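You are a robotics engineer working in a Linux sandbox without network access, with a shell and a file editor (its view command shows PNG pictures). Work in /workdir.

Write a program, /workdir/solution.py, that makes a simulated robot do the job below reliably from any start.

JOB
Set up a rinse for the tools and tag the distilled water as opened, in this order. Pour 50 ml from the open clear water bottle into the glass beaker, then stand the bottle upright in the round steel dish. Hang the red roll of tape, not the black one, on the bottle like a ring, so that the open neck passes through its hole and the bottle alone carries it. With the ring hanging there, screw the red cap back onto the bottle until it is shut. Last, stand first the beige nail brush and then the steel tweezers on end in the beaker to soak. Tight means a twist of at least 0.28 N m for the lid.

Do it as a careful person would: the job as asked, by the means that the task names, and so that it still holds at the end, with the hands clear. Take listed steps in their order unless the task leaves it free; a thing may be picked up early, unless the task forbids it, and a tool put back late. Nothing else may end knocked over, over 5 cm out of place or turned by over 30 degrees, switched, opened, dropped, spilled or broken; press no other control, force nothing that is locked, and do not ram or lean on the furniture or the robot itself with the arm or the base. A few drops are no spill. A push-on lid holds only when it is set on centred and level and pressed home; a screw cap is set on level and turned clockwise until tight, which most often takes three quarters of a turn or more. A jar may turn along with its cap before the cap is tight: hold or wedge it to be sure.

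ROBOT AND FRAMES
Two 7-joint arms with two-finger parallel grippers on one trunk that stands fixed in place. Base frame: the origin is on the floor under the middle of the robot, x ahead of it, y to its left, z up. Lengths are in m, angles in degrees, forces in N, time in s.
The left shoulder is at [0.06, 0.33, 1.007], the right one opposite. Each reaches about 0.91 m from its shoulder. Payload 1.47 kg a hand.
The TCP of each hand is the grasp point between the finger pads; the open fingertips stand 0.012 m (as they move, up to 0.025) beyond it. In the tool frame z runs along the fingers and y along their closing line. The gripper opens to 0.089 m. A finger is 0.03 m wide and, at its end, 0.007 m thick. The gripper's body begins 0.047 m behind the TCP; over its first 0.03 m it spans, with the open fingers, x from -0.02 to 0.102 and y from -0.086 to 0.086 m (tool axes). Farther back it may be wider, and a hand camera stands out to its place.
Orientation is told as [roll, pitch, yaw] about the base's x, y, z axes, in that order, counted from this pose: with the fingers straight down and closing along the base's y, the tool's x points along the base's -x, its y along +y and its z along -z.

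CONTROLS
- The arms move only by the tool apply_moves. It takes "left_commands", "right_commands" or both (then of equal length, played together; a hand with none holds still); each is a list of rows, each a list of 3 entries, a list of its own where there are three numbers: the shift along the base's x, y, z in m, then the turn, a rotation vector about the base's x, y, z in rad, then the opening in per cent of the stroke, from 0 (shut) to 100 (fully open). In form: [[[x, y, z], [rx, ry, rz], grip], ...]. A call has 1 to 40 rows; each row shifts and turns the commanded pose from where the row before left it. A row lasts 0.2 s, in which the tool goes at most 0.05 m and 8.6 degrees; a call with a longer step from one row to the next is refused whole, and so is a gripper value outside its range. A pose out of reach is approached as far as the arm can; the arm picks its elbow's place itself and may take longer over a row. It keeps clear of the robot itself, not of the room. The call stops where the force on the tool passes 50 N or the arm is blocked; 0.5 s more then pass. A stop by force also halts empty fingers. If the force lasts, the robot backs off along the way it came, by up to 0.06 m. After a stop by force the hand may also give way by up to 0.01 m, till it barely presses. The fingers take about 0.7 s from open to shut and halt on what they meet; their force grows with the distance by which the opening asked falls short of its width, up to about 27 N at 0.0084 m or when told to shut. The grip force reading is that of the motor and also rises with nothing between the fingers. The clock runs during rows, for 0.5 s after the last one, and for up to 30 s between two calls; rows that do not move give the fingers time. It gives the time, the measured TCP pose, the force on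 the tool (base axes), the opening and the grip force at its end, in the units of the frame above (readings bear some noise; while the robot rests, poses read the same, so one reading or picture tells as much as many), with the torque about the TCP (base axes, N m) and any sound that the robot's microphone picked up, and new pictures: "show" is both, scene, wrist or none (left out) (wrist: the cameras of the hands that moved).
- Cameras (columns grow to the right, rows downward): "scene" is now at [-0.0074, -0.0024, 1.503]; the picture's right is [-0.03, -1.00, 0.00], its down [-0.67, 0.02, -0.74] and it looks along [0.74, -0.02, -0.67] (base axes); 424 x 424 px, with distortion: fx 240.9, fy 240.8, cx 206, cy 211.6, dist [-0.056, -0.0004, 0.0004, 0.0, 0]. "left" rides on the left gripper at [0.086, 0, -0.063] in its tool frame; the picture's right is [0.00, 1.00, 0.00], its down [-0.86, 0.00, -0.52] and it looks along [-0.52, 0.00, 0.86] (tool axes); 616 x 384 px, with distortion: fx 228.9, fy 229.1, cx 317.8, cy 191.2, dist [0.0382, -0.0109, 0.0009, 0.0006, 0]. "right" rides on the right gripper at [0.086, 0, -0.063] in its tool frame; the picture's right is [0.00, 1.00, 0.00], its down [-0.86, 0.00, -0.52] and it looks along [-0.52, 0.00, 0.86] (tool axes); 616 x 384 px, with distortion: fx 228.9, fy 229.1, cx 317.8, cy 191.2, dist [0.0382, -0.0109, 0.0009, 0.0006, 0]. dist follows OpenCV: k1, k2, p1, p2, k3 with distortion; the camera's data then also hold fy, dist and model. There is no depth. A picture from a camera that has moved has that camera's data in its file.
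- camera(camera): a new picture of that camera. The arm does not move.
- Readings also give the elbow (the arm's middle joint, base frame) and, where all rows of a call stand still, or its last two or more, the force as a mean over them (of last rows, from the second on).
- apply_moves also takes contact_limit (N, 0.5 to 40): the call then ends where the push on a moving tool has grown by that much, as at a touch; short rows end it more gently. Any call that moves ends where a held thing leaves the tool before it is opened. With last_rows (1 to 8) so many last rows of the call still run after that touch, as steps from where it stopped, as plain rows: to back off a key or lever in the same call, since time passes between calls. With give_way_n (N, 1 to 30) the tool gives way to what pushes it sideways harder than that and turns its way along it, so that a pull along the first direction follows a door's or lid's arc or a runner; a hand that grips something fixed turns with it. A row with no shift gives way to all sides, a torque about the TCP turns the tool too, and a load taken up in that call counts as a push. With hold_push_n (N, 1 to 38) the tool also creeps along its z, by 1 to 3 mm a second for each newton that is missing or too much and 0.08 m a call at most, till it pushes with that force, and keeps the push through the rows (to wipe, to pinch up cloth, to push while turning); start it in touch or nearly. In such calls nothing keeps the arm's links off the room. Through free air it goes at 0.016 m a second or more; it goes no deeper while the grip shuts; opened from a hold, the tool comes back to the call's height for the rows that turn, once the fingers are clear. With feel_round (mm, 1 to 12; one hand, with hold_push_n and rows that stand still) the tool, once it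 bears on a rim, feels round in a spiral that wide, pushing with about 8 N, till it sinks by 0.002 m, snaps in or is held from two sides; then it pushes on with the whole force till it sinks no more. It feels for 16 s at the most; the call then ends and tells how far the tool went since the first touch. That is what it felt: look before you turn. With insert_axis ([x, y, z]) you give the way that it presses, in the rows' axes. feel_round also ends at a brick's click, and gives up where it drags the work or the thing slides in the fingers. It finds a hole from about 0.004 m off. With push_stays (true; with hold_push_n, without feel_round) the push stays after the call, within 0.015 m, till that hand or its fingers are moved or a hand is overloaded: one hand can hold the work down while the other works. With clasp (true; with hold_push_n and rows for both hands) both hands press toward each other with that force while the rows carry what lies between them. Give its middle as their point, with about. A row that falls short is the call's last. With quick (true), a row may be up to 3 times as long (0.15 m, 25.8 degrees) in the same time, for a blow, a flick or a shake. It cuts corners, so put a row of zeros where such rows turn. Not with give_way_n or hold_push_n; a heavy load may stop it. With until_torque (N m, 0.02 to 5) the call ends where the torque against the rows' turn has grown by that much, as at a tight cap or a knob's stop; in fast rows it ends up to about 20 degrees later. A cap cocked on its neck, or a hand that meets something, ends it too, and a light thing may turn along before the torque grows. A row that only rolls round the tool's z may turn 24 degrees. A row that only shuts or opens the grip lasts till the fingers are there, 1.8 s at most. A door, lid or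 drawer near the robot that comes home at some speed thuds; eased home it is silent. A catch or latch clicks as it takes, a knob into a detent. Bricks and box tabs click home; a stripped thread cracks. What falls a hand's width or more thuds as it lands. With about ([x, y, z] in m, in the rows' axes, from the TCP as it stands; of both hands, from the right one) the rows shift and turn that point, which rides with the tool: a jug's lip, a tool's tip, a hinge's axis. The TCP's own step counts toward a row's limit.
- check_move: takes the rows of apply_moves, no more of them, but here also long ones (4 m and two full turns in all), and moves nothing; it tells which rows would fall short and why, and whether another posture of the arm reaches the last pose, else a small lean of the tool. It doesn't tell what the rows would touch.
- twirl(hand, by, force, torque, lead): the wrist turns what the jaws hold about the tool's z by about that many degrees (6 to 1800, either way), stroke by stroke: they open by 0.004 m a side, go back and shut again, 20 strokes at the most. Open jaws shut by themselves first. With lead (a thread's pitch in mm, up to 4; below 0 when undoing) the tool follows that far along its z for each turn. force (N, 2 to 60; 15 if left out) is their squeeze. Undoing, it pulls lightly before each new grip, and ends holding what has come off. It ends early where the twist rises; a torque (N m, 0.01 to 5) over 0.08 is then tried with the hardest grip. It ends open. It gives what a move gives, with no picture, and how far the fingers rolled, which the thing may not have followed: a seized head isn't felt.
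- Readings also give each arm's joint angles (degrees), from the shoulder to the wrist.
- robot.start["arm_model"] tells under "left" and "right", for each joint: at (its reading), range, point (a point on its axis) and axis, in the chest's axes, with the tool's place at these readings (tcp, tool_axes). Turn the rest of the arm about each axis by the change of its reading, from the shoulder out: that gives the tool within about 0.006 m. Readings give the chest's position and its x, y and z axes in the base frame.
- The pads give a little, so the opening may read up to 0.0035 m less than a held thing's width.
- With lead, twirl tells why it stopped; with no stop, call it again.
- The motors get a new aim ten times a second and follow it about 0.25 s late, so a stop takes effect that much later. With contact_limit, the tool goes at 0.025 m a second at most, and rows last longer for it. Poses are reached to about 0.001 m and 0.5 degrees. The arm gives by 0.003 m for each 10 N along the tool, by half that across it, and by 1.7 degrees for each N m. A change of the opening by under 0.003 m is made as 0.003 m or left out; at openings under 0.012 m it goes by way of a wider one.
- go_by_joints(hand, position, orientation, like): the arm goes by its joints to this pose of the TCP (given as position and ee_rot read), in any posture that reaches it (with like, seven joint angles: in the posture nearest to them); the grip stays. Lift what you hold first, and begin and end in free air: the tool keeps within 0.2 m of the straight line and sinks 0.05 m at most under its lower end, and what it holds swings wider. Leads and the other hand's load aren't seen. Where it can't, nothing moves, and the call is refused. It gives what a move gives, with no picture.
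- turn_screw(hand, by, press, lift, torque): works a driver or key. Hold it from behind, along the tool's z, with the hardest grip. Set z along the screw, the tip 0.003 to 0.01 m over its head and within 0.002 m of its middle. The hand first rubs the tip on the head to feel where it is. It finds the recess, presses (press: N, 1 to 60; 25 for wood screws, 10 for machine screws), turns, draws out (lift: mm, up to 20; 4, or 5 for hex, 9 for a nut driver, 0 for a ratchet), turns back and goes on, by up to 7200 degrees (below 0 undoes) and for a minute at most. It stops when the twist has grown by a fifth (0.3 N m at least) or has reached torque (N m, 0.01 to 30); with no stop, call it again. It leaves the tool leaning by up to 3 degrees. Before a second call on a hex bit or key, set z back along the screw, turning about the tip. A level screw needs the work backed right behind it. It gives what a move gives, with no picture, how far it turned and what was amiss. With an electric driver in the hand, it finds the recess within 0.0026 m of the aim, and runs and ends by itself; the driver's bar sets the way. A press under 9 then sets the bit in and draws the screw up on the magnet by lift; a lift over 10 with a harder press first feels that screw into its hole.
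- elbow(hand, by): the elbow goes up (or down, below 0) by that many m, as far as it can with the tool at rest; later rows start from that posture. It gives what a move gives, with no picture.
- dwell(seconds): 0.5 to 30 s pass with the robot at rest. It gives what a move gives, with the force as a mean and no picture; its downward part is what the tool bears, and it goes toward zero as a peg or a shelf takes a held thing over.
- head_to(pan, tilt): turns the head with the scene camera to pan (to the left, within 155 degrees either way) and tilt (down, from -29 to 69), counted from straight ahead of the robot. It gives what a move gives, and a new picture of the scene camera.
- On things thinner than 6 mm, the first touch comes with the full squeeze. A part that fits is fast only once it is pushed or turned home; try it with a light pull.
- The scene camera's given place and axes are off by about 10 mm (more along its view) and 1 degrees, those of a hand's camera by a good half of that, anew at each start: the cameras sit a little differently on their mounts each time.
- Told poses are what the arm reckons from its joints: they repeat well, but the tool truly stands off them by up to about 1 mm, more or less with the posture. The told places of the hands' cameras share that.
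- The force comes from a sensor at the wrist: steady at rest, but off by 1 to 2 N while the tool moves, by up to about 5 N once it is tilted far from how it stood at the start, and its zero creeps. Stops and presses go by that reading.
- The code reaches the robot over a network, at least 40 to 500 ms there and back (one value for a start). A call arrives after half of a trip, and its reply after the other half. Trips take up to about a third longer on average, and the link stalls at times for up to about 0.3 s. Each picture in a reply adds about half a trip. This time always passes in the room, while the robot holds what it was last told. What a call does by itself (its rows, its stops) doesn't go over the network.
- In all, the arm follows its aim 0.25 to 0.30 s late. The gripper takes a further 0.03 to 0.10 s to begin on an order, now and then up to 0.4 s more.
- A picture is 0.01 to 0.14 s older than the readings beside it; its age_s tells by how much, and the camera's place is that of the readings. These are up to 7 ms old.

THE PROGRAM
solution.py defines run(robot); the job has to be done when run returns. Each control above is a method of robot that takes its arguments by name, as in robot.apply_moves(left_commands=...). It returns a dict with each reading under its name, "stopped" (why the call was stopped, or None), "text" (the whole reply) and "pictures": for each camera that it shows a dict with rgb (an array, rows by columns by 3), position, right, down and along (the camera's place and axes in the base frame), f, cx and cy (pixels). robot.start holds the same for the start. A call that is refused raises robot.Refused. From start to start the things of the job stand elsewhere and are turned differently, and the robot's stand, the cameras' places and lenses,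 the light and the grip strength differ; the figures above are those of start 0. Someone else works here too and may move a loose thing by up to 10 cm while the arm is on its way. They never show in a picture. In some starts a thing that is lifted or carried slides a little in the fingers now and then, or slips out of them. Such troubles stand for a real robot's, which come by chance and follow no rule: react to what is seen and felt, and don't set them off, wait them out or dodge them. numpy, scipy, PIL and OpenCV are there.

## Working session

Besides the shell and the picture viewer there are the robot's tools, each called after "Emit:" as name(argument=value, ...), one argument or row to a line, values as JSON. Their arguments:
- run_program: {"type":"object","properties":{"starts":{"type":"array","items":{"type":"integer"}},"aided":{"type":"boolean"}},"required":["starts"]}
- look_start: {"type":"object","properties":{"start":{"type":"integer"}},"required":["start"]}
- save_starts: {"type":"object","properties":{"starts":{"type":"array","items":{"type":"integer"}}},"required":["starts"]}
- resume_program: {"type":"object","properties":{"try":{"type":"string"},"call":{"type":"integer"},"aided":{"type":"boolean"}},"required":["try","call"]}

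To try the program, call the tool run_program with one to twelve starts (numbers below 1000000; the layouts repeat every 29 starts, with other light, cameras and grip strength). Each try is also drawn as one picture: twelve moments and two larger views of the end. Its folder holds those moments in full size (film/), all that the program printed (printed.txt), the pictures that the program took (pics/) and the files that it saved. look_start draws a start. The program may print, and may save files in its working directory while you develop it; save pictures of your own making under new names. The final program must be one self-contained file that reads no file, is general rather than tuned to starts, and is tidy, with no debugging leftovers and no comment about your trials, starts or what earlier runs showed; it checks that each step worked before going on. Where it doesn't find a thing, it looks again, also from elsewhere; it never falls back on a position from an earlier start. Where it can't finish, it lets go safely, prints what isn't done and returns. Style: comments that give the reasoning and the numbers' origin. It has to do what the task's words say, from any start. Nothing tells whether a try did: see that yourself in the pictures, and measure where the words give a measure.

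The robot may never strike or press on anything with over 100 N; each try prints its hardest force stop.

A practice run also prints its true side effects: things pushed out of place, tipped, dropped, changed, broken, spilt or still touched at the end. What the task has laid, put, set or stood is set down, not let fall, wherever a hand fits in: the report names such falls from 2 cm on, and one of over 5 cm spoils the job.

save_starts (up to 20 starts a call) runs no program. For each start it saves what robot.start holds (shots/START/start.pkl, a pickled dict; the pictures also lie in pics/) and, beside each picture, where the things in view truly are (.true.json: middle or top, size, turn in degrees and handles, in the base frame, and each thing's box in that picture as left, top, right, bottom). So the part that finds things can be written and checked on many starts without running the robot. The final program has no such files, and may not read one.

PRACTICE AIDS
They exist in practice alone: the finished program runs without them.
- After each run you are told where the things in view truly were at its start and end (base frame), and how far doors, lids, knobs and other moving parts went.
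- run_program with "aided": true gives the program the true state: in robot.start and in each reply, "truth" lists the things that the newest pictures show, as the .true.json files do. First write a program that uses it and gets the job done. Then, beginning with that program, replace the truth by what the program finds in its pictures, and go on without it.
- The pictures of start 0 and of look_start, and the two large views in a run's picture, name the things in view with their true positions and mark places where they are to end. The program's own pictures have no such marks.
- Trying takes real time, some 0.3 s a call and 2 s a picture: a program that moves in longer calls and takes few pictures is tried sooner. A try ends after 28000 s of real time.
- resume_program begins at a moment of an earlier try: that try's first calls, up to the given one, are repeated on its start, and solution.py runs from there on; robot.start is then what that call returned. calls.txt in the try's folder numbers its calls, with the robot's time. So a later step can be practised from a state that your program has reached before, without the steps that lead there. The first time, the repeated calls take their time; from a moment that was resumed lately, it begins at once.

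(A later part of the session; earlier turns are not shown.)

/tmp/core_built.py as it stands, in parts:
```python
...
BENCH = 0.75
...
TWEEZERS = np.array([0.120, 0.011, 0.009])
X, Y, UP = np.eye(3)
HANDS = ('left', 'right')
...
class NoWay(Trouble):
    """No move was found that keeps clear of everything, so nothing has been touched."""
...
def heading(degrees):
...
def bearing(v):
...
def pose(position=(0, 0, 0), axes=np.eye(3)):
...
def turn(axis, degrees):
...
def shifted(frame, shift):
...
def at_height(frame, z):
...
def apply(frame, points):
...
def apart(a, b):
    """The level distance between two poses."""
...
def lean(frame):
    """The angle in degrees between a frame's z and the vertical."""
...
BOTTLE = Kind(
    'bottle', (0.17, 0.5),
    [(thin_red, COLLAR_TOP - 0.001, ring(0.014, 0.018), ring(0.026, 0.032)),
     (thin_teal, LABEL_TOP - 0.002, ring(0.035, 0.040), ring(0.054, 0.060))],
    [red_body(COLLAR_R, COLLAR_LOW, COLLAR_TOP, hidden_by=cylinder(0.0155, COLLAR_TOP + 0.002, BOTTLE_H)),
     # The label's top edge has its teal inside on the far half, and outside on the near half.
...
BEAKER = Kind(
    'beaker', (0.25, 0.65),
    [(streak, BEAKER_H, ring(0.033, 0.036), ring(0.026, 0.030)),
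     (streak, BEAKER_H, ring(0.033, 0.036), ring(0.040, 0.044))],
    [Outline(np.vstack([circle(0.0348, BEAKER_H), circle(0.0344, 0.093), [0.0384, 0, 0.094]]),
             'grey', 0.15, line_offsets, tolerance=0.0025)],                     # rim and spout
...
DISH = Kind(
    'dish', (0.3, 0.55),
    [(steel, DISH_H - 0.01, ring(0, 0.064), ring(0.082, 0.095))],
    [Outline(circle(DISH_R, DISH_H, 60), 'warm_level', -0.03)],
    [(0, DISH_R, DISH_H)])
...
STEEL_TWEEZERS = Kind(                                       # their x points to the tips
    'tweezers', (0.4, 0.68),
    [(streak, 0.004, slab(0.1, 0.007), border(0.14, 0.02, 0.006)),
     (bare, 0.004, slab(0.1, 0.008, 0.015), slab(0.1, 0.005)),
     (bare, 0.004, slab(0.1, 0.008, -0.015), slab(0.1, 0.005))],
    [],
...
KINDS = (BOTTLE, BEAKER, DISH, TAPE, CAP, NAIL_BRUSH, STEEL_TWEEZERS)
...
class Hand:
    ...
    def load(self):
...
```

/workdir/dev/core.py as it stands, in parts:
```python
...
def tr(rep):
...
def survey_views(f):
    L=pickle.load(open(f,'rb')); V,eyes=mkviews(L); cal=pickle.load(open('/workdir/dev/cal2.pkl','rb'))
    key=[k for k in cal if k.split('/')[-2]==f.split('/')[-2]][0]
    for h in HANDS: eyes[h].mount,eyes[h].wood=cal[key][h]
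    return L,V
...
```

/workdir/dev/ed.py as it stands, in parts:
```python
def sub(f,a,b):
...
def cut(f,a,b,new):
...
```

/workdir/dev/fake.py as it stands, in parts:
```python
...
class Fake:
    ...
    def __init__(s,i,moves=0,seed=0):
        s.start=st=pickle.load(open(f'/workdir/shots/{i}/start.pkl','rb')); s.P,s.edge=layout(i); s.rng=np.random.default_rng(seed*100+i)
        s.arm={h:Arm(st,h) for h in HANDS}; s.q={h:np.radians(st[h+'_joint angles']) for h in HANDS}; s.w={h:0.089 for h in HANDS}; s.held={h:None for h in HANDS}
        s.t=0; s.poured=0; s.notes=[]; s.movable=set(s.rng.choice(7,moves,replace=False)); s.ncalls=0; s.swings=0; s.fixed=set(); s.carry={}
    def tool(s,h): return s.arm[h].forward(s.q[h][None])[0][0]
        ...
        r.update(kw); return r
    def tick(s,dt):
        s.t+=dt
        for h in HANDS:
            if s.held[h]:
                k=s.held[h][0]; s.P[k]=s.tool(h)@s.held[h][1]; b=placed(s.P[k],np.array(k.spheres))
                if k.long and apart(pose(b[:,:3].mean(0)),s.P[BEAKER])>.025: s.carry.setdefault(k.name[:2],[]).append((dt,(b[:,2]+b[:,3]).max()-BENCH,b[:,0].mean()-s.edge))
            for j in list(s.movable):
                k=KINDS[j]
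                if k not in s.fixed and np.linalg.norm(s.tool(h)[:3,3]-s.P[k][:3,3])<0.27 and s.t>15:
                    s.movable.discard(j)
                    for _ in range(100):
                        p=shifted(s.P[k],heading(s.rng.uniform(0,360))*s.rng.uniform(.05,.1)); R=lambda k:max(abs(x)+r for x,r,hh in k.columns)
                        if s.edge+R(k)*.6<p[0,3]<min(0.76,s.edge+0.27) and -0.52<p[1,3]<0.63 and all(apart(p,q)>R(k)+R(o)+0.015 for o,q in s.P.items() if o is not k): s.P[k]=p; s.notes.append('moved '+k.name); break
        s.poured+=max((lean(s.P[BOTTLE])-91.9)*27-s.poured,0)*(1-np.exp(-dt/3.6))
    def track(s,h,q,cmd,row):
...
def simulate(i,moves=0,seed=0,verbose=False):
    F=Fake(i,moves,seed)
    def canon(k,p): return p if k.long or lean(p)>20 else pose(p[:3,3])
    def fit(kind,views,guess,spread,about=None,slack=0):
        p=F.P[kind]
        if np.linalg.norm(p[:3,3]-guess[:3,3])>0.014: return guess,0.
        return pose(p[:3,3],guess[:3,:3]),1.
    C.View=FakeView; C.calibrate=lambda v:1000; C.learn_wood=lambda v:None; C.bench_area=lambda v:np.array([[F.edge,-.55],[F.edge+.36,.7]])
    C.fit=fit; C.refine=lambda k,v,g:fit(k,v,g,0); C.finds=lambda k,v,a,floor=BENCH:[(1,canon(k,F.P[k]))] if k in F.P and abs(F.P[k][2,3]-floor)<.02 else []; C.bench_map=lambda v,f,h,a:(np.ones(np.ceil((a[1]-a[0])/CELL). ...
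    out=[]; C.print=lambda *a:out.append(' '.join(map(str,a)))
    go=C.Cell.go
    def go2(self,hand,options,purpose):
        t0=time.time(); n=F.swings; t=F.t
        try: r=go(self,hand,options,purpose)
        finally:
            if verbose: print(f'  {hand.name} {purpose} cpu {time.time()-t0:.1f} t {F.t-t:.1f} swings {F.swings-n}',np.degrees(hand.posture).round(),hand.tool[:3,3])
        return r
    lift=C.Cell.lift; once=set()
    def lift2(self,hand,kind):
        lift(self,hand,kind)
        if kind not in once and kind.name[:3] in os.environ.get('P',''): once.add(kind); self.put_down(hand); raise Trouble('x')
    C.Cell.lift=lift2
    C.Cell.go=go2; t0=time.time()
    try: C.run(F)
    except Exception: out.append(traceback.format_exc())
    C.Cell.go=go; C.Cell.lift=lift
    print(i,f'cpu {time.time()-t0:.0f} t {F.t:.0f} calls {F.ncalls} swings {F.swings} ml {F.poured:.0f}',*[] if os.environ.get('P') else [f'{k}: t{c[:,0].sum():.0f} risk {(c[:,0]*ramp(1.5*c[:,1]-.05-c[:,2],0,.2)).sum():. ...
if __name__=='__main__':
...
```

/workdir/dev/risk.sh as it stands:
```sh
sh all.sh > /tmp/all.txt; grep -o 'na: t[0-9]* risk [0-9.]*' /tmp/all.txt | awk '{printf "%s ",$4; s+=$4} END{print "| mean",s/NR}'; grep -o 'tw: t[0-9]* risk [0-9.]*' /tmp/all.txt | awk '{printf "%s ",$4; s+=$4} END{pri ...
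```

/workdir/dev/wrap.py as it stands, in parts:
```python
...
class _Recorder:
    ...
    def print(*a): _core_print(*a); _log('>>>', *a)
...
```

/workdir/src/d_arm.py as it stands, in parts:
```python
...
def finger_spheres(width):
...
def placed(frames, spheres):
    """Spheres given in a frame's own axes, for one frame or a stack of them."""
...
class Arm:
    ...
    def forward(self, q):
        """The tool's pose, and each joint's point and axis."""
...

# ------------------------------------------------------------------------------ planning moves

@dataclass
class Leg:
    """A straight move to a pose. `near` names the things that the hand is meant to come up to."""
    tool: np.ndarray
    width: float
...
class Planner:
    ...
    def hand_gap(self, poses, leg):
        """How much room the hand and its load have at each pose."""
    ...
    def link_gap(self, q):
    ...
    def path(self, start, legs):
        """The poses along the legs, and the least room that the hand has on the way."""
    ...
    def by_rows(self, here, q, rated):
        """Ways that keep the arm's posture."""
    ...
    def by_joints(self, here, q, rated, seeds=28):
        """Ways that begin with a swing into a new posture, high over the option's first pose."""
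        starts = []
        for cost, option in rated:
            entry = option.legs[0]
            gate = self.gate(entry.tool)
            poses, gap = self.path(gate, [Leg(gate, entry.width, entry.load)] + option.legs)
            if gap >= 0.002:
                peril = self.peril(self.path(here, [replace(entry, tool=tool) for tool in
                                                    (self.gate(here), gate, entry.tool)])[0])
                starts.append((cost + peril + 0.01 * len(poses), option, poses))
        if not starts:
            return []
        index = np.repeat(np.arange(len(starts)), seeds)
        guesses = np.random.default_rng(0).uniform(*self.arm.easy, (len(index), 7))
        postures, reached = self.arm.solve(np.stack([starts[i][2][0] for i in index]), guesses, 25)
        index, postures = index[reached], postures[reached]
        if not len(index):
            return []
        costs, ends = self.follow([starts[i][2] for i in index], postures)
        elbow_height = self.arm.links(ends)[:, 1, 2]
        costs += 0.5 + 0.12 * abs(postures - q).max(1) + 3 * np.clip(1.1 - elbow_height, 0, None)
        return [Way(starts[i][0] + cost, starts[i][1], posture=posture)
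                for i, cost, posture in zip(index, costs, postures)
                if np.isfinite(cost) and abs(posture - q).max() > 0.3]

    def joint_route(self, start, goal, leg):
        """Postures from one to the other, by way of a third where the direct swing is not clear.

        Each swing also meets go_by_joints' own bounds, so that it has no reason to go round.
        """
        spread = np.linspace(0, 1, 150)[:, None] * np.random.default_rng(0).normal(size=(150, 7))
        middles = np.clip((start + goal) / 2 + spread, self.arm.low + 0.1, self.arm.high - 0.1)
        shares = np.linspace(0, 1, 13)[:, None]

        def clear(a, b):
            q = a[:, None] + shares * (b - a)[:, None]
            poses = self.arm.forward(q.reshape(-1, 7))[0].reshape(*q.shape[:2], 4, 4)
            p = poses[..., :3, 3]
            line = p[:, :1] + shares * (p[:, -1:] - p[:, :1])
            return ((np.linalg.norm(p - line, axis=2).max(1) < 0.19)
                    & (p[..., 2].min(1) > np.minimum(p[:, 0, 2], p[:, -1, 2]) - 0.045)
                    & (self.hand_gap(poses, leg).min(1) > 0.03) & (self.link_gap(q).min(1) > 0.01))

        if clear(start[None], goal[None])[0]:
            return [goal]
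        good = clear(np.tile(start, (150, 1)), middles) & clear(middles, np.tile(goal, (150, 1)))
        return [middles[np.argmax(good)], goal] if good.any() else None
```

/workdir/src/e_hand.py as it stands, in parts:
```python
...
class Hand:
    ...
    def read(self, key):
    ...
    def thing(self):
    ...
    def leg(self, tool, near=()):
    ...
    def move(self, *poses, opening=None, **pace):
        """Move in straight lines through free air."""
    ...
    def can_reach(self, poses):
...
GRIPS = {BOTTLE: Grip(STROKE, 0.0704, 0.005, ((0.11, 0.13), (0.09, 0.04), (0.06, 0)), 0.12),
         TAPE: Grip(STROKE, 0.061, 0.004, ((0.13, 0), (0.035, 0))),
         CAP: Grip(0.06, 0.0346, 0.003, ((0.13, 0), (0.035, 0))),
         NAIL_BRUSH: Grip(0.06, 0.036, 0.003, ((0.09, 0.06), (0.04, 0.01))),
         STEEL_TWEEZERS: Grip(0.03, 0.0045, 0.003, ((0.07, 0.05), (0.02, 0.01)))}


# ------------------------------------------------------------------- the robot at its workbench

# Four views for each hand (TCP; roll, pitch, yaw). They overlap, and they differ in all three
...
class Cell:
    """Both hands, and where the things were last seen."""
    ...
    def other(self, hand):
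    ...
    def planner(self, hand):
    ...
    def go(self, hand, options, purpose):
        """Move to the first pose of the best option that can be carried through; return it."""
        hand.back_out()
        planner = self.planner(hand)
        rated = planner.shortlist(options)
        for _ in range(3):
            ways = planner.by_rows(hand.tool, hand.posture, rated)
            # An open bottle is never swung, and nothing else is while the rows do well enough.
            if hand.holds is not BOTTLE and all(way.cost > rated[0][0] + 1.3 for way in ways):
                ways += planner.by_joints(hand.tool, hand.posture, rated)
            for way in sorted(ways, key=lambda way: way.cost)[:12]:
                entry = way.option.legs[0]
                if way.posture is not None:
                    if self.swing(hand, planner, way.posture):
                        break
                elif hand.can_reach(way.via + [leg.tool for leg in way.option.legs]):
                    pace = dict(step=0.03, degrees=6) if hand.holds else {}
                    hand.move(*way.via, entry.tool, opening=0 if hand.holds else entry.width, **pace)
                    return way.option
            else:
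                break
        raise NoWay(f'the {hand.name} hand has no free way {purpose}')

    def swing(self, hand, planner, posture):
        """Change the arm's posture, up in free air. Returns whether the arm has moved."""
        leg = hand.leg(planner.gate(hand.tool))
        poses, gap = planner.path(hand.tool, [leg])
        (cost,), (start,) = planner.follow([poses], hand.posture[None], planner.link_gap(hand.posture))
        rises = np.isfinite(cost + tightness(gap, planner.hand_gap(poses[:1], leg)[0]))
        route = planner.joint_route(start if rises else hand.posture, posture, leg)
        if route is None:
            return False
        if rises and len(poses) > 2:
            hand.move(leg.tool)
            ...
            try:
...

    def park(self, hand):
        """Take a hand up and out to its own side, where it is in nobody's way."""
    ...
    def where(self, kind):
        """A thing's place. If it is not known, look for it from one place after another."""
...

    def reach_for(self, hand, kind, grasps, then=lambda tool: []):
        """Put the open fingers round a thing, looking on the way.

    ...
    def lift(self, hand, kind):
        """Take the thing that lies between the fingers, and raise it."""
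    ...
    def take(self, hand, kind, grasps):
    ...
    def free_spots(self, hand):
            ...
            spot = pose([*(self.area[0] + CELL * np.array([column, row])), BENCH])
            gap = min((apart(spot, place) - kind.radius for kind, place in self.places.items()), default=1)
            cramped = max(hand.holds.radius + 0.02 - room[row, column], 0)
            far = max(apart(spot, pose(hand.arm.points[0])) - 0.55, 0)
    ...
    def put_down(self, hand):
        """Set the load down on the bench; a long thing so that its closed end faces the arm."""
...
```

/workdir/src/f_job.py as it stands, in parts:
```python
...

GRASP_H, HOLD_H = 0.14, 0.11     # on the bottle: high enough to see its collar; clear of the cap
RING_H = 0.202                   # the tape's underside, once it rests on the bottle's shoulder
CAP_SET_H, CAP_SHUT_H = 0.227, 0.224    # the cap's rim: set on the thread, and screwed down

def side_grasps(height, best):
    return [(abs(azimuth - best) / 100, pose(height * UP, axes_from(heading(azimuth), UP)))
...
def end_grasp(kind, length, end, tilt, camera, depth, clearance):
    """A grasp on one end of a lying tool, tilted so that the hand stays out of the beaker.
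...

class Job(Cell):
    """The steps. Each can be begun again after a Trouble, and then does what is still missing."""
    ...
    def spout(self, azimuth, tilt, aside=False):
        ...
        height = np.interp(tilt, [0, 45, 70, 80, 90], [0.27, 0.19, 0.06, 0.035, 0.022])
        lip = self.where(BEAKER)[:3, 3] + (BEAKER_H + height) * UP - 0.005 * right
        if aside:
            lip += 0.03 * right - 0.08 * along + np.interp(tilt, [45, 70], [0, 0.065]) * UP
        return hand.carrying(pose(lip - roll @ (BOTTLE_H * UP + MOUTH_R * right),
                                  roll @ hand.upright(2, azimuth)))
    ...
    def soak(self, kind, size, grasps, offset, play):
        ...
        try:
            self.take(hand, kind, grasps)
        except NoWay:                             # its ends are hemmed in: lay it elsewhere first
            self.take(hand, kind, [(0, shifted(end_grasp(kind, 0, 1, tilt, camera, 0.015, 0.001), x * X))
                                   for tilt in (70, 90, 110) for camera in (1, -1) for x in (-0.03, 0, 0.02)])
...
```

```bash
cd /workdir/dev; export OMP_NUM_THREADS=1 OPENBLAS_NUM_THREADS=1; cp -r ../src /tmp/src_019; cat > /tmp/e1.py <<'E'
import sys; sys.path.insert(0,'/workdir/dev')
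from ed import *
sub('d_arm.py','''# ------------------------------------------------------------------------------ planning moves

''','''# ------------------------------------------------------------------------------ planning moves

CHANCE = np.random.default_rng(0)    # each plan draws anew, so that a second one differs from the first


''')
sub('d_arm.py',"guesses = np.random.default_rng(0).uniform(*self.arm.easy, (len(index), 7))","guesses = CHANCE.uniform(*self.arm.easy, (len(index), 7))")
sub('d_arm.py','''        index, postures = index[reached], postures[reached]
''','''        reached &= postures[:, 5] > 0            # go_by_joints shuns a wrist that is bent backward
        index, postures = index[reached], postures[reached]
''')
cut('d_arm.py','''        spread = np.linspace(0, 1, 150)''','''        if clear(start[None]''','''        spread = np.linspace(0.1, 1, 150)[:, None] * CHANCE.normal(size=(150, 7))
        middles = np.clip((start + goal) / 2 + spread, self.arm.low + 0.1, self.arm.high - 0.1)
        shares = np.linspace(0, 1, 13)[:, None]

        def roomy(gap, least):
            """A swing that begins with less room than this has to gain it quickly."""
            return (gap > np.minimum(least, gap[:, :1] - 0.01 + 0.12 * shares.T)).all(1)

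        def clear(a, b):
            q = a[:, None] + shares * (b - a)[:, None]
            poses = self.arm.forward(q.reshape(-1, 7))[0].reshape(*q.shape[:2], 4, 4)
            p = poses[..., :3, 3]
            line = p[:, :1] + shares * (p[:, -1:] - p[:, :1])
            return ((np.linalg.norm(p - line, axis=2).max(1) < 0.19)
                    & (p[..., 2].min(1) > np.minimum(p[:, 0, 2], p[:, -1, 2]) - 0.045)
                    & roomy(self.hand_gap(poses, leg), 0.03) & roomy(self.link_gap(q), 0.01))

''')
cut('e_hand.py','''        for _ in range(3):
            ways = planner.by_rows''','''    def swing(self''','''        for swings in range(5):
            ways = sorted(planner.by_rows(hand.tool, hand.posture, rated), key=lambda way: way.cost)
            way = next((way for way in ways[:12]
                        if hand.can_reach(way.via + [leg.tool for leg in way.option.legs])), None)
            # An open bottle is never swung, and nothing else is while the rows do well enough.
            if hand.holds is not BOTTLE and (not way or way.cost > rated[0][0] + 1.3 + 2 * swings):
                better = sorted((other for other in planner.by_joints(hand.tool, hand.posture, rated)
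                                 if not way or other.cost < way.cost), key=lambda way: way.cost)
                if any(self.swing(hand, planner, other.posture) for other in better[:12]):
                    continue
            if not way:
                break
            entry, pace = way.option.legs[0], dict(step=0.03, degrees=6) if hand.holds else {}
            hand.move(*way.via, entry.tool, opening=0 if hand.holds else entry.width, **pace)
            return way.option
        raise NoWay(f'the {hand.name} hand has no free way {purpose}')

''')
sub('e_hand.py','''"""Change the arm's posture, up in free air. Returns whether the arm has moved."""''','''"""Change the arm's posture, up in free air. Returns whether there was a route to try."""''')
# grasps move next to the grips
s=open('/workdir/src/f_job.py').read(); i=s.index('def side_grasps'); j=s.index('class Job'); grasps=s[i:j]; open('/workdir/src/f_job.py','w').write(s[:i]+s[j:])
sub('f_job.py','''GRASP_H, HOLD_H = 0.14, 0.11     # on the bottle: high enough to see its collar; clear of the cap
''','''HOLD_H = 0.11                    # where the bottle is held for its cap, clear of the other hand
''')
sub('e_hand.py','''((0.07, 0.05), (0.02, 0.01)))}

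''','''((0.07, 0.05), (0.02, 0.01)))}
GRASP_H = 0.14               # on the bottle, high enough for the camera to see its collar


'''+grasps+'''def rough_grasps(kind):
    """Grasps from all sides, good enough to carry a thing a short way."""
    if kind is BOTTLE:
        return side_grasps(GRASP_H, 30)
    if kind.long:
        frames = [pose(x * X, turn(X, roll)) for x in (-0.03, 0, 0.025) for roll in (0, -20, 20)]
    else:
        frames = [pose(axes=turn(UP, yaw)) for yaw in range(0, 180, 20)]
    clearances, grasps = (0.001,) if kind is STEEL_TWEEZERS else (0.002, TWEEZERS[2] + 0.004), []
    for frame, tilt, camera, clearance in product(frames, range(50, 131, 20), (1, -1), clearances):
        tool = frame @ end_grasp(kind, 0, 1, tilt, camera, 0.012, 0)
        tips = placed(tool, finger_spheres(GRIPS[kind].opening))
        grasps.append((lean(frame) / 20 + abs(tilt - 90) / 100 + 30 * clearance,
                       shifted(tool, max(clearance - 0.002 - (tips[:, 2] - tips[:, 3]).min(), clearance) * UP)))
    return grasps

''')
sub('e_hand.py','''    def reach_for(self, hand, kind, grasps, then=lambda tool: []):
        """Put''','''    def reach_for(self, hand, kind, *how):
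        """Close in on a thing. If it is hemmed in, first set it down somewhere with more room."""
        try:
            self.close_in(hand, kind, *how)
        except NoWay:
            self.close_in(hand, kind, rough_grasps(kind))
            self.lift(hand, kind)
            self.put_down(hand)
            self.close_in(hand, kind, *how)

    def close_in(self, hand, kind, grasps, then=lambda tool: []):
        """Put''')
cut('f_job.py','''        try:
            self.take(hand, kind, grasps)
        except NoWay:''','''        self.where(BEAKER)
        self.park(self.left)
        options = []
        for azimuth in range(0, 360, 20)''','''        self.take(hand, kind, grasps)
''')
cut('e_hand.py','''            gap = min((apart(spot, place) - kind.radius''','''            cramped = max''','''            # The hand that takes it up again needs room too; it comes from a little to the right.
            wrist = shifted(spot, -0.15 * heading(bearing(spot[:3, 3] - hand.arm.points[0]) + 25))
            gap = min((apart(point, place) - kind.radius for kind, place in self.places.items()
                       for point in ([spot, wrist] if kind in (BOTTLE, BEAKER) else [spot])), default=1)
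''')
E
python3 /tmp/e1.py
python3 - <<'E'
s=open('/workdir/dev/fake.py').read()
s=s.replace('''        s.t=0; s.poured=0;''','''        s.t=0; s.poured=0; pre=s.rng.choice(7,int(os.environ.get('R',0)),replace=False) if 'R' in os.environ else []
        for j in pre: s.shove(KINDS[j])
       ''')
s=s.replace('''                    for _ in range(100):
                        p=shifted(s.P[k],heading(s.rng.uniform(0,360))*s.rng.uniform(.05,.1)); R=lambda k:max(abs(x)+r for x,r,hh in k.columns)
                        if s.edge+R(k)*.6<p[0,3]<min(0.76,s.edge+0.27) and -0.52<p[1,3]<0.63 and all(apart(p,q)>R(k)+R(o)+0.015 for o,q in s.P.items() if o is not k): s.P[k]=p; s.notes.append('moved '+k.name); break
''','''                    s.shove(k); s.notes.append('moved '+k.name)
''')
s=s.replace('''    def tick(s,dt):''','''    def shove(s,k,far=(.05,.1),spin=0,gap=.015,start=None):
        cols=lambda k,p:np.array([[*apply(p,x*X)[:2],r] for x,r,h in k.columns])
        for _ in range(300):
            p=shifted(s.P[k] if start is None else start,heading(s.rng.uniform(0,360))*s.rng.uniform(*far))@pose(axes=turn(UP,spin*s.rng.uniform(-180,180))); a=cols(k,p)
            if s.edge+k.radius*.6<p[0,3]<min(0.78,s.edge+0.3) and -0.52<p[1,3]<0.63 and all((np.linalg.norm(a[:,None,:2]-b[:,:2],axis=2)-a[:,2:]-b[:,2]).min()>gap for o,q in s.P.items() if o is not k for b in [cols(o,q)]): s.P[k]=p; break
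    def tick(s,dt):''')
s=s.replace('''    C.Cell.lift=lift2''','''    def lift3(self,hand,kind):
        lift2(self,hand,kind)
        if kind not in once and kind.name[:3] in os.environ.get('D',''):
            once.add(kind); F.held[hand.name]=None; F.w[hand.name]=0; F.shove(kind,(0,.16),1,0.0,at_height(pose(F.P[BEAKER if kind.long else DISH][:3,3]),BENCH)); F.P[kind]=at_height(F.P[kind],BENCH); hand.move(shifted(hand.tool,.03*UP))
    C.Cell.lift=lift3''')
s=s.replace("if os.environ.get('P') else","if os.environ.get('P') or os.environ.get('D') or os.environ.get('R') else")
open('/workdir/dev/fake.py','w').write(s)
E
python3 fake.py 25; sh risk.sh
```

```text
  left to its side cpu 0.2 t 2.7 swings 0 [  57.  -24.  -61.  101.  -21.   92. -122.] [0.46 0.48 1.12]
  right to the bottle cpu 0.3 t 0.0 swings 0 [  18.   23.  -38.   71.   37.  111. -164.] [ 0.56 -0.3   1.1 ]
  right to the bottle cpu 0.5 t 8.8 swings 2 [  19.   -2.   40.  142. -123.   65.  149.] [0.46 0.03 1.02]
  right to put the bottle down cpu 0.3 t 2.5 swings 0 [  11.    8.   31.  135. -103.   85.  142.] [ 0.56 -0.19  1.01]
  right to the bottle cpu 0.7 t 9.0 swings 2 [ -21.  -18.    0.  159.  109.   76. -144.] [ 0.48 -0.27  1.02]
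  right to the beaker cpu 0.2 t 2.1 swings 0 [ -15.   12.    6.  128.   90.   89. -140.] [ 0.54 -0.16  1.01]
  right to the dish cpu 0.1 t 4.5 swings 0 [  41.   65.   19.   43.  118.   22. -138.] [0.61 0.36 1.01]
  left to look cpu 0.2 t 2.7 swings 0 [  61.  -47.  -52.  136.  -42.   67. -151.] [0.46 0.36 1.01]
  right to its side cpu 0.2 t 4.5 swings 0 [ -11.    7.   -1.   86.    0.   87. -143.] [ 0.56 -0.44  1.1 ]
  left to the red tape cpu 0.2 t 2.3 swings 0 [  92.  -37. -108.  105.  -38.   67. -138.] [0.53 0.59 0.91]
  left to the neck cpu 0.6 t 5.3 swings 0 [ 125.  -24. -118.   82.  -21.   87.  -69.] [0.6  0.41 1.07]
  left to the cap cpu 0.2 t 4.9 swings 0 [ 139.  -34. -111.  105.  -35.   66. -124.] [0.57 0.17 0.91]
  left to the neck cpu 0.7 t 6.5 swings 0 [ 131.   -8. -131.   92.   -6.   83.    1.] [0.56 0.36 1.08]
  right to the bottle cpu 0.2 t 4.5 swings 0 [  19.   49.   29.   92.  135.   44. -169.] [0.57 0.24 0.9 ]
  left to its side cpu 0.1 t 1.7 swings 0 [ 122.  -11. -128.   86.   -9.   87.  -36.] [0.56 0.44 1.1 ]
  right to the nail brush cpu 0.2 t 4.1 swings 0 [  20.   24.   -9.   93.   -3.   58. -128.] [ 0.65 -0.22  0.93]
  right to the beaker cpu 0.4 t 4.5 swings 0 [ -21.   32.   13.  104.   79.   80. -134.] [ 0.64 -0.2   0.96]
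  right to look cpu 0.2 t 2.5 swings 0 [ -2.   8.  19. 115.  27.  53. -89.] [ 0.54 -0.11  0.95]
  right to the tweezers cpu 0.3 t 10.0 swings 2 [ 79.  39. -93. 125.  44.  65. 111.] [ 0.51 -0.37  0.9 ]
  right to the beaker cpu 0.8 t 10.4 swings 2 [ 79.  30. -10. 108. -55. 114. 143.] [ 0.38 -0.07  0.98]
  right to look cpu 0.1 t 2.7 swings 0 [ 45.  17.  -5. 100. -25.  70. 110.] [ 0.53 -0.05  0.95]
  right to its side cpu 0.1 t 3.1 swings 0 [ 27. -14. -33. 116. -21.  55.  33.] [ 0.56 -0.44  1.1 ]
25 cpu 7 t 323 calls 152 swings 8 ml 48 na: t9 risk 2.3 tw: t15 risk 11.7 ['laid bottle'] ['done']
3.4 3.1 2.3 2.9 0.9 2.0 1.4 2.9 2.1 2.0 0.5 2.3 4.5 0.9 3.1 4.3 1.7 2.7 0.1 2.5 2.8 1.3 1.7 2.0 1.5 2.3 3.4 3.9 3.7 | mean 2.35172
2.6 7.5 2.5 0.8 4.1 5.6 1.0 7.3 1.6 2.6 0.8 3.9 0.4 1.7 3.9 3.2 2.4 0.8 0.9 1.8 6.5 1.1 5.9 2.9 2.4 7.6 2.3 1.5 3.1 | mean 3.05862
cpu 7.55172 t 283 swings 23
1 cpu 8 t 301 calls 138 swings 0 ml 47 na: t9 risk 3.1 tw: t19 risk 7.5 ['laid tweezers'] ['done']
25 cpu 9 t 321 calls 149 swings 6 ml 48 na: t9 risk 2.3 tw: t13 risk 7.6 ['laid bottle'] ['pour 50 ml into the beaker: the right hand has no free way to the bottle', 'done']
```

```bash
cd /workdir/dev; export OMP_NUM_THREADS=1 OPENBLAS_NUM_THREADS=1; cat > /tmp/e1.py <<'E'
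import sys; sys.path.insert(0,'/workdir/dev')
from ed import *
sub('d_arm.py',"reached &= postures[:, 5] > 0            # go_by_joints shuns a wrist that is bent backward","reached &= postures[:, 5] > -0.35        # go_by_joints shuns a wrist that is bent far backward")
cut('e_hand.py','''            if not way:
                break
''','''        raise NoWay(f'the {hand.name} hand has no free way''','''            if way:
                entry, pace = way.option.legs[0], dict(step=0.03, degrees=6) if hand.holds else {}
                hand.move(*way.via, entry.tool, opening=0 if hand.holds else entry.width, **pace)
                return way.option
''')
sub('e_hand.py','for swings in range(5):','for swings in range(1 if hand.holds is BOTTLE else 5):')
E
python3 /tmp/e1.py; sh risk.sh; for s in 1 2; do R=4 S=$s W=300 sh all.sh | grep -v "\[\] \['done'\]"; done
```

```text
3.4 3.1 2.3 2.9 0.9 2.0 1.4 2.9 2.1 2.0 0.5 2.3 4.5 0.9 3.1 4.3 1.7 2.7 0.1 2.5 2.8 1.3 1.7 2.0 1.5 2.3 3.4 3.9 3.7 | mean 2.35172
2.6 7.5 2.5 0.8 4.1 5.6 1.0 7.3 1.6 2.6 0.8 3.9 0.4 1.7 3.9 3.2 2.4 0.8 0.9 1.8 6.5 1.1 5.9 2.9 2.4 11.7 2.3 1.5 10.8 | mean 3.46552
cpu 7.2069 t 283.379 swings 28
1 cpu 7 t 301 calls 138 swings 0 ml 47 na: t9 risk 3.1 tw: t19 risk 7.5 ['laid tweezers'] ['done']
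25 cpu 12 t 323 calls 152 swings 8 ml 48 na: t9 risk 2.3 tw: t15 risk 11.7 ['laid bottle'] ['done']
1 cpu 26 t 159 calls 104 swings 0 ml 46 ['laid red tape', 'laid red tape', 'laid red tape'] ['hang the red tape on the bottle: the left hand has no free way to the neck', 'hang the red tape on the bottle: the left hand has no free way to the neck', 'hang the red tape on the bottle: the left hand has
3 cpu 23 t 160 calls 102 swings 0 ml 49 ['laid red tape', 'laid red tape', 'laid red tape'] ['hang the red tape on the bottle: the left hand has no free way to the neck', 'hang the red tape on the bottle: the left hand has no free way to the neck', 'hang the red tape on the bottle: the left hand has
14 cpu 7 t 296 calls 142 swings 1 ml 49 ['laid tweezers'] ['done']
15 cpu 49 t 164 calls 83 swings 0 ml 0 ['laid bottle', 'laid bottle', 'laid bottle', 'laid bottle', 'laid bottle', 'laid bottle', 'laid bottle'] ['pour 50 ml into the beaker: the right hand has no free way to the bottle', 'pour 50 ml into the beaker: the right hand has no free way to the bottle', 'p
19 cpu 10 t 304 calls 143 swings 1 ml 48 ['laid nail brush'] ['done']
20 cpu 8 t 308 calls 142 swings 1 ml 51 ['laid tweezers'] ['done']
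23 cpu 10 t 307 calls 144 swings 2 ml 51 ['laid tweezers'] ['done']
27 cpu 39 t 162 calls 83 swings 0 ml 0 ['laid bottle', 'laid bottle', 'laid bottle', 'laid bottle', 'laid bottle', 'laid bottle', 'laid bottle'] ['pour 50 ml into the beaker: the right hand has no free way to the bottle', 'pour 50 ml into the beaker: the right hand has no free way to the bottle', 'p
28 cpu 18 t 160 calls 104 swings 0 ml 50 ['laid red tape', 'laid red tape', 'laid red tape'] ['hang the red tape on the bottle: the left hand has no free way to the neck', 'hang the red tape on the bottle: the left hand has no free way to the neck', 'hang the red tape on the bottle: the left hand ha
1 cpu 12 t 326 calls 155 swings 1 ml 46 ['laid red tape', 'laid tweezers'] ['done']
3 cpu 24 t 161 calls 105 swings 0 ml 53 ['laid red tape', 'laid red tape', 'laid red tape'] ['hang the red tape on the bottle: the left hand has no free way to the neck', 'hang the red tape on the bottle: the left hand has no free way to the neck', 'hang the red tape on the bottle: the left hand has
5 cpu 12 t 308 calls 142 swings 2 ml 49 ['laid cap'] ['stand the tweezers in the beaker: the right hand has no free way to put the tweezers down', 'done']
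6 cpu 24 t 161 calls 106 swings 0 ml 51 ['laid red tape', 'laid red tape', 'laid red tape'] ['hang the red tape on the bottle: the left hand has no free way to the neck', 'hang the red tape on the bottle: the left hand has no free way to the neck', 'hang the red tape on the bottle: the left hand has
9 cpu 13 t 307 calls 142 swings 0 ml 52 ['laid red tape'] ['done']
11 cpu 22 t 159 calls 101 swings 0 ml 49 ['laid red tape', 'laid red tape', 'laid red tape'] ['hang the red tape on the bottle: the left hand has no free way to the neck', 'hang the red tape on the bottle: the left hand has no free way to the neck', 'hang the red tape on the bottle: the left hand ha
12 cpu 24 t 159 calls 103 swings 0 ml 50 ['laid red tape', 'laid red tape', 'laid red tape'] ['hang the red tape on the bottle: the left hand has no free way to the neck', 'hang the red tape on the bottle: the left hand has no free way to the neck', 'hang the red tape on the bottle: the left hand ha
13 cpu 22 t 163 calls 106 swings 0 ml 50 ['laid red tape', 'laid red tape', 'laid red tape'] ['hang the red tape on the bottle: the left hand has no free way to the neck', 'hang the red tape on the bottle: the left hand has no free way to the neck', 'hang the red tape on the bottle: the left hand ha
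14 cpu 36 t 166 calls 86 swings 2 ml 0 ['laid bottle', 'laid bottle', 'laid bottle', 'laid bottle', 'laid bottle', 'laid bottle', 'laid bottle'] ['pour 50 ml into the beaker: the right hand has no free way to the bottle', 'pour 50 ml into the beaker: the right hand has no free way to the bottle', 'p
17 cpu 19 t 158 calls 104 swings 0 ml 50 ['laid red tape', 'laid red tape', 'laid red tape'] ['hang the red tape on the bottle: the left hand has no free way to the neck', 'hang the red tape on the bottle: the left hand has no free way to the neck', 'hang the red tape on the bottle: the left hand ha
20 cpu 11 t 312 calls 144 swings 2 ml 48 ['laid tweezers'] ['done']
25 cpu 12 t 325 calls 153 swings 8 ml 52 ['laid bottle'] ['done']
26 cpu 9 t 304 calls 137 swings 0 ml 48 ['laid nail brush'] ['done']
28 cpu 28 t 159 calls 104 swings 0 ml 46 ['laid red tape', 'laid red tape', 'laid red tape'] ['hang the red tape on the bottle: the left hand has no free way to the neck', 'hang the red tape on the bottle: the left hand has no free way to the neck', 'hang the red tape on the bottle: the left hand ha
```

```bash
cd /workdir/dev; export OMP_NUM_THREADS=1 OPENBLAS_NUM_THREADS=1; cat > t69.py <<'E'
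# things that jumped between two sightings while nobody held them
from core import *
for d in sorted(glob.glob('/workdir/runs/0*')):
    try: calls=pickle.load(open(d+'/calls.pkl','rb'))
    except Exception: continue
    last={}; out=[]; cur={}
    for i,(nm,a,r) in enumerate(calls):
        if not isinstance(r,dict): continue
        cur={**cur,**r}
        if not r.get('truth'): continue
        for t in tr(r):
            n=t['name']+('B' if t['name']=='insulating tape' and t['size'][0]<0.058 else ''); p=np.array(t.get('centre',t.get('top')))
            if n in last:
                j,q,y,touched=last[n]
                if np.linalg.norm((p-q)[:2])>0.012 and abs(p[2]-q[2])<0.004 and not touched: out.append(f'{n}@{j}-{i} t{cur["t"]:.0f} {q[:2]}->{p[:2]} d{np.linalg.norm((p-q)[:2]):.3f} yaw {y}->{t.get("yaw")}')
            last[n]=[i,p,t.get('yaw'),False]
        for n,v in last.items():
            for h in HANDS:
                if np.linalg.norm(np.array(cur[h+'_position'])-v[1])<0.08 and cur[h+'_gripper_width']<0.075: v[3]=True
    if out: print(d[-12:],out[:3])
E
python3 t69.py | cut -c1-330; ls /workdir/runs | wc -l; grep -il "someone\|moved" /workdir/runs/*/*.txt | head -30
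```

```text
010_start101 ['insulating tape@1-1 t3 [0.53 0.36]->[0.62 0.51] d0.177 yaw -24.0->-90.0', 'circuit board@1-1 t3 [0.81 0.32]->[0.81 0.23] d0.090 yaw -86.0->-114.0', 'insulating tape@1-2 t5 [0.62 0.51]->[0.53 0.36] d0.177 yaw -90.0->-24.0']
010_start109 ['insulating tape@1-1 t3 [0.57 0.31]->[0.57 0.41] d0.101 yaw -91.0->-90.0', 'memory chip@1-1 t3 [ 0.73 -0.04]->[0.73 0.01] d0.051 yaw -102.0->-66.0', 'insulating tape@1-2 t6 [0.57 0.41]->[0.57 0.31] d0.101 yaw -90.0->-91.0']
010_start113 ['insulating tape@1-1 t4 [0.71 0.51]->[0.68 0.41] d0.109 yaw -133.0->-90.0', 'insulating tape@1-2 t7 [0.68 0.41]->[0.71 0.51] d0.109 yaw -90.0->-133.0', 'insulating tape@2-2 t7 [0.71 0.51]->[0.68 0.41] d0.109 yaw -133.0->-90.0']
010_start116 ['insulating tape@1-1 t3 [0.53 0.31]->[0.62 0.46] d0.178 yaw -80.0->-90.0', 'insulating tape@1-2 t6 [0.62 0.46]->[0.53 0.31] d0.178 yaw -90.0->-80.0', 'insulating tape@2-2 t6 [0.53 0.31]->[0.62 0.46] d0.178 yaw -80.0->-90.0']
011_start205 ['insulating tape@1-1 t3 [0.68 0.44]->[0.57 0.46] d0.107 yaw 116.0->-90.0', 'insulating tape@1-2 t6 [0.57 0.46]->[0.68 0.44] d0.107 yaw -90.0->116.0', 'insulating tape@2-2 t6 [0.68 0.44]->[0.57 0.46] d0.107 yaw 116.0->-90.0']
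011_start206 ['insulating tape@1-1 t3 [0.56 0.29]->[0.62 0.41] d0.133 yaw -77.0->-90.0', 'memory chip@1-1 t3 [ 0.78 -0.04]->[0.78 0.01] d0.051 yaw -102.0->-66.0', 'insulating tape@1-2 t6 [0.62 0.41]->[0.56 0.29] d0.133 yaw -90.0->-77.0']
011_start207 ['insulating tape@1-1 t3 [0.64 0.55]->[0.57 0.46] d0.110 yaw -106.0->-90.0', 'memory chip@1-1 t3 [0.73 0.01]->[0.73 0.06] d0.051 yaw -102.0->-66.0', 'insulating tape@1-2 t6 [0.57 0.46]->[0.64 0.55] d0.110 yaw -90.0->-106.0']
011_start208 ['insulating tape@1-1 t3 [0.68 0.32]->[0.62 0.41] d0.100 yaw -172.0->-90.0', 'memory chip@1-1 t3 [ 0.78 -0.04]->[0.78 0.01] d0.051 yaw -102.0->-66.0', 'insulating tape@1-2 t6 [0.62 0.41]->[0.68 0.32] d0.100 yaw -90.0->-172.0']
012_start203 ['insulating tape@1-1 t3 [0.53 0.31]->[0.62 0.46] d0.178 yaw -80.0->-90.0', 'insulating tape@1-2 t6 [0.62 0.46]->[0.53 0.31] d0.178 yaw -90.0->-80.0', 'insulating tape@2-2 t6 [0.53 0.31]->[0.62 0.46] d0.178 yaw -80.0->-90.0']
012_start204 ['insulating tape@1-1 t3 [0.72 0.36]->[0.62 0.46] d0.138 yaw 99.0->-90.0', 'insulating tape@1-2 t6 [0.62 0.46]->[0.72 0.36] d0.138 yaw -90.0->99.0', 'insulating tape@2-2 t6 [0.72 0.36]->[0.62 0.46] d0.138 yaw 99.0->-90.0']
012_start205 ['insulating tape@1-1 t3 [0.68 0.44]->[0.57 0.46] d0.107 yaw 116.0->-90.0', 'insulating tape@1-2 t6 [0.57 0.46]->[0.68 0.44] d0.107 yaw -90.0->116.0', 'insulating tape@2-2 t6 [0.68 0.44]->[0.57 0.46] d0.107 yaw 116.0->-90.0']
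012_start206 ['insulating tape@1-1 t3 [0.56 0.29]->[0.62 0.41] d0.133 yaw -77.0->-90.0', 'memory chip@1-1 t3 [ 0.78 -0.04]->[0.78 0.01] d0.051 yaw -102.0->-66.0', 'insulating tape@1-2 t6 [0.62 0.41]->[0.56 0.29] d0.133 yaw -90.0->-77.0']
013_start207 ['insulating tape@1-1 t3 [0.64 0.55]->[0.57 0.46] d0.110 yaw -106.0->-90.0', 'memory chip@1-1 t3 [0.73 0.01]->[0.73 0.06] d0.051 yaw -102.0->-66.0', 'insulating tape@1-2 t6 [0.57 0.46]->[0.64 0.55] d0.110 yaw -90.0->-106.0']
013_start208 ['insulating tape@1-1 t3 [0.68 0.32]->[0.62 0.41] d0.100 yaw -172.0->-90.0', 'memory chip@1-1 t3 [ 0.78 -0.04]->[0.78 0.01] d0.051 yaw -102.0->-66.0', 'insulating tape@1-2 t6 [0.62 0.41]->[0.68 0.32] d0.100 yaw -90.0->-172.0']
013_start209 ['insulating tape@1-1 t3 [0.66 0.35]->[0.62 0.46] d0.116 yaw 99.0->-90.0', 'insulating tape@1-2 t6 [0.62 0.46]->[0.66 0.35] d0.116 yaw -90.0->99.0', 'insulating tape@2-2 t6 [0.66 0.35]->[0.62 0.46] d0.116 yaw 99.0->-90.0']
013_start210 ['insulating tape@1-1 t3 [0.63 0.56]->[0.62 0.46] d0.097 yaw -130.0->-90.0', 'insulating tape@1-2 t6 [0.62 0.46]->[0.63 0.56] d0.097 yaw -90.0->-130.0', 'insulating tape@2-2 t6 [0.63 0.56]->[0.62 0.46] d0.097 yaw -130.0->-90.0']
013_start211 ['insulating tape@1-1 t3 [0.54 0.56]->[0.62 0.46] d0.136 yaw -29.0->-90.0', 'insulating tape@1-2 t6 [0.62 0.46]->[0.54 0.56] d0.136 yaw -90.0->-29.0', 'insulating tape@2-2 t6 [0.54 0.56]->[0.62 0.46] d0.136 yaw -29.0->-90.0']
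013_start212 ['insulating tape@1-1 t3 [0.75 0.38]->[0.68 0.41] d0.085 yaw 86.0->-90.0', 'insulating tape@1-2 t6 [0.68 0.41]->[0.75 0.38] d0.085 yaw -90.0->86.0', 'insulating tape@2-2 t6 [0.75 0.38]->[0.68 0.41] d0.085 yaw 86.0->-90.0']
013_start213 ['insulating tape@1-1 t3 [0.51 0.52]->[0.57 0.41] d0.130 yaw -163.0->-90.0', 'insulating tape@1-2 t6 [0.57 0.41]->[0.51 0.52] d0.130 yaw -90.0->-163.0', 'insulating tape@2-2 t6 [0.51 0.52]->[0.57 0.41] d0.130 yaw -163.0->-90.0']
013_start214 ['insulating tape@1-1 t3 [0.53 0.46]->[0.62 0.46] d0.099 yaw 78.0->-90.0', 'insulating tape@1-2 t6 [0.62 0.46]->[0.53 0.46] d0.099 yaw -90.0->78.0', 'insulating tape@2-2 t6 [0.53 0.46]->[0.62 0.46] d0.099 yaw 78.0->-90.0']
017_start215 ['insulating tape@1-1 t3 [0.64 0.42]->[0.62 0.51] d0.088 yaw 56.0->-90.0', 'circuit board@1-1 t3 [0.81 0.32]->[0.81 0.23] d0.090 yaw -86.0->-114.0', 'insulating tape@1-2 t5 [0.62 0.51]->[0.64 0.42] d0.088 yaw -90.0->56.0']
017_start217 ['insulating tape@1-1 t3 [0.53 0.36]->[0.62 0.51] d0.177 yaw -24.0->-90.0', 'circuit board@1-1 t3 [0.81 0.32]->[0.81 0.23] d0.090 yaw -86.0->-114.0', 'insulating tape@1-2 t5 [0.62 0.51]->[0.53 0.36] d0.177 yaw -90.0->-24.0']
017_start218 ['insulating tape@1-1 t3 [0.54 0.63]->[0.62 0.51] d0.146 yaw 53.0->-90.0', 'circuit board@1-1 t3 [0.81 0.32]->[0.81 0.23] d0.090 yaw -86.0->-114.0', 'insulating tape@1-2 t6 [0.62 0.51]->[0.54 0.63] d0.146 yaw -90.0->53.0']
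017_start219 ['insulating tape@1-1 t3 [0.61 0.56]->[0.62 0.46] d0.099 yaw 15.0->-90.0', 'insulating tape@1-2 t6 [0.62 0.46]->[0.61 0.56] d0.099 yaw -90.0->15.0', 'insulating tape@2-2 t6 [0.61 0.56]->[0.62 0.46] d0.099 yaw 15.0->-90.0']
018_start220 ['insulating tape@1-1 t3 [0.53 0.35]->[0.62 0.46] d0.141 yaw -24.0->-90.0', 'insulating tape@1-2 t5 [0.62 0.46]->[0.53 0.35] d0.141 yaw -90.0->-24.0', 'insulating tape@2-2 t5 [0.53 0.35]->[0.62 0.46] d0.141 yaw -24.0->-90.0']
018_start221 ['insulating tape@1-1 t3 [0.55 0.44]->[0.62 0.46] d0.082 yaw 92.0->-90.0', 'insulating tape@1-2 t6 [0.62 0.46]->[0.55 0.44] d0.082 yaw -90.0->92.0', 'insulating tape@2-2 t6 [0.55 0.44]->[0.62 0.46] d0.082 yaw 92.0->-90.0']
018_start222 ['insulating tape@1-1 t3 [0.54 0.48]->[0.62 0.46] d0.093 yaw 176.0->-90.0', 'insulating tape@1-2 t6 [0.62 0.46]->[0.54 0.48] d0.093 yaw -90.0->176.0', 'insulating tape@2-2 t6 [0.54 0.48]->[0.62 0.46] d0.093 yaw 176.0->-90.0']
018_start223 ['insulating tape@1-1 t3 [0.53 0.51]->[0.62 0.46] d0.108 yaw 106.0->-90.0', 'insulating tape@1-2 t6 [0.62 0.46]->[0.53 0.51] d0.108 yaw -90.0->106.0', 'insulating tape@2-2 t6 [0.53 0.51]->[0.62 0.46] d0.108 yaw 106.0->-90.0']
018_start224 ['insulating tape@1-1 t3 [0.59 0.57]->[0.57 0.46] d0.110 yaw 111.0->-90.0', 'memory chip@1-1 t3 [0.73 0.01]->[0.73 0.06] d0.051 yaw -102.0->-66.0', 'insulating tape@1-2 t6 [0.57 0.46]->[0.59 0.57] d0.110 yaw -90.0->111.0']
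018_start225 ['insulating tape@1-1 t3 [0.57 0.31]->[0.57 0.41] d0.101 yaw -91.0->-90.0', 'memory chip@1-1 t3 [ 0.73 -0.04]->[0.73 0.01] d0.051 yaw -102.0->-66.0', 'insulating tape@1-2 t6 [0.57 0.41]->[0.57 0.31] d0.101 yaw -90.0->-91.0']
018_start226 ['insulating tape@1-1 t3 [0.72 0.37]->[0.62 0.46] d0.132 yaw -101.0->-90.0', 'insulating tape@1-2 t6 [0.62 0.46]->[0.72 0.37] d0.132 yaw -90.0->-101.0', 'insulating tape@2-2 t6 [0.72 0.37]->[0.62 0.46] d0.132 yaw -101.0->-90.0']
018_start227 ['insulating tape@1-1 t3 [0.49 0.37]->[0.57 0.46] d0.122 yaw -152.0->-90.0', 'memory chip@1-1 t3 [0.73 0.01]->[0.73 0.06] d0.051 yaw -102.0->-66.0', 'insulating tape@1-2 t5 [0.57 0.46]->[0.49 0.37] d0.122 yaw -90.0->-152.0']
019_start228 ['insulating tape@1-1 t3 [0.53 0.59]->[0.62 0.51] d0.124 yaw 1.0->-90.0', 'circuit board@1-1 t3 [0.81 0.32]->[0.81 0.23] d0.090 yaw -86.0->-114.0', 'insulating tape@1-2 t6 [0.62 0.51]->[0.53 0.59] d0.124 yaw -90.0->1.0']
019_start229 ['insulating tape@1-1 t3 [0.71 0.51]->[0.68 0.41] d0.109 yaw -133.0->-90.0', 'insulating tape@1-2 t6 [0.68 0.41]->[0.71 0.51] d0.109 yaw -90.0->-133.0', 'insulating tape@2-2 t6 [0.71 0.51]->[0.68 0.41] d0.109 yaw -133.0->-90.0']
019_start230 ['insulating tape@1-1 t3 [0.73 0.46]->[0.62 0.51] d0.116 yaw 32.0->-90.0', 'circuit board@1-1 t3 [0.81 0.32]->[0.81 0.23] d0.090 yaw -86.0->-114.0', 'insulating tape@1-2 t6 [0.62 0.51]->[0.73 0.46] d0.116 yaw -90.0->32.0']
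019_start231 ['insulating tape@1-1 t3 [0.63 0.58]->[0.62 0.46] d0.118 yaw -90.0->-90.0', 'insulating tape@1-2 t6 [0.62 0.46]->[0.63 0.58] d0.118 yaw -90.0->-90.0', 'insulating tape@2-2 t6 [0.63 0.58]->[0.62 0.46] d0.118 yaw -90.0->-90.0']
019_start244 ['insulating tape@1-1 t3 [0.64 0.42]->[0.62 0.51] d0.088 yaw 56.0->-90.0', 'circuit board@1-1 t3 [0.81 0.32]->[0.81 0.23] d0.090 yaw -86.0->-114.0', 'insulating tape@1-2 t5 [0.62 0.51]->[0.64 0.42] d0.088 yaw -90.0->56.0']
019_start245 ['insulating tape@1-1 t3 [0.58 0.34]->[0.62 0.46] d0.126 yaw -79.0->-90.0', 'insulating tape@1-2 t6 [0.62 0.46]->[0.58 0.34] d0.126 yaw -90.0->-79.0', 'insulating tape@2-2 t6 [0.58 0.34]->[0.62 0.46] d0.126 yaw -79.0->-90.0']
019_start246 ['insulating tape@1-1 t3 [0.53 0.36]->[0.62 0.51] d0.177 yaw -24.0->-90.0', 'circuit board@1-1 t3 [0.81 0.32]->[0.81 0.23] d0.090 yaw -86.0->-114.0', 'insulating tape@1-2 t6 [0.62 0.51]->[0.53 0.36] d0.177 yaw -90.0->-24.0']
019_start247 ['insulating tape@1-1 t3 [0.54 0.63]->[0.62 0.51] d0.146 yaw 53.0->-90.0', 'circuit board@1-1 t3 [0.81 0.32]->[0.81 0.23] d0.090 yaw -86.0->-114.0', 'insulating tape@1-2 t6 [0.62 0.51]->[0.54 0.63] d0.146 yaw -90.0->53.0']
69
/workdir/runs/008_start0/printed.txt
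/workdir/runs/010_start116/log.txt
/workdir/runs/010_start116/printed.txt
/workdir/runs/011_start205/log.txt
/workdir/runs/011_start205/printed.txt
/workdir/runs/012_start206/log.txt
/workdir/runs/012_start206/printed.txt
/workdir/runs/013_start207/log.txt
/workdir/runs/013_start207/printed.txt
/workdir/runs/017_start215/log.txt
/workdir/runs/017_start215/printed.txt
/workdir/runs/017_start218/log.txt
/workdir/runs/017_start218/printed.txt
/workdir/runs/017_start219/log.txt
/workdir/runs/017_start219/printed.txt
/workdir/runs/018_start222/log.txt
/workdir/runs/018_start222/printed.txt
/workdir/runs/019_start245/log.txt
/workdir/runs/019_start245/printed.txt
/workdir/runs/019_start247/log.txt
/workdir/runs/019_start247/printed.txt
```

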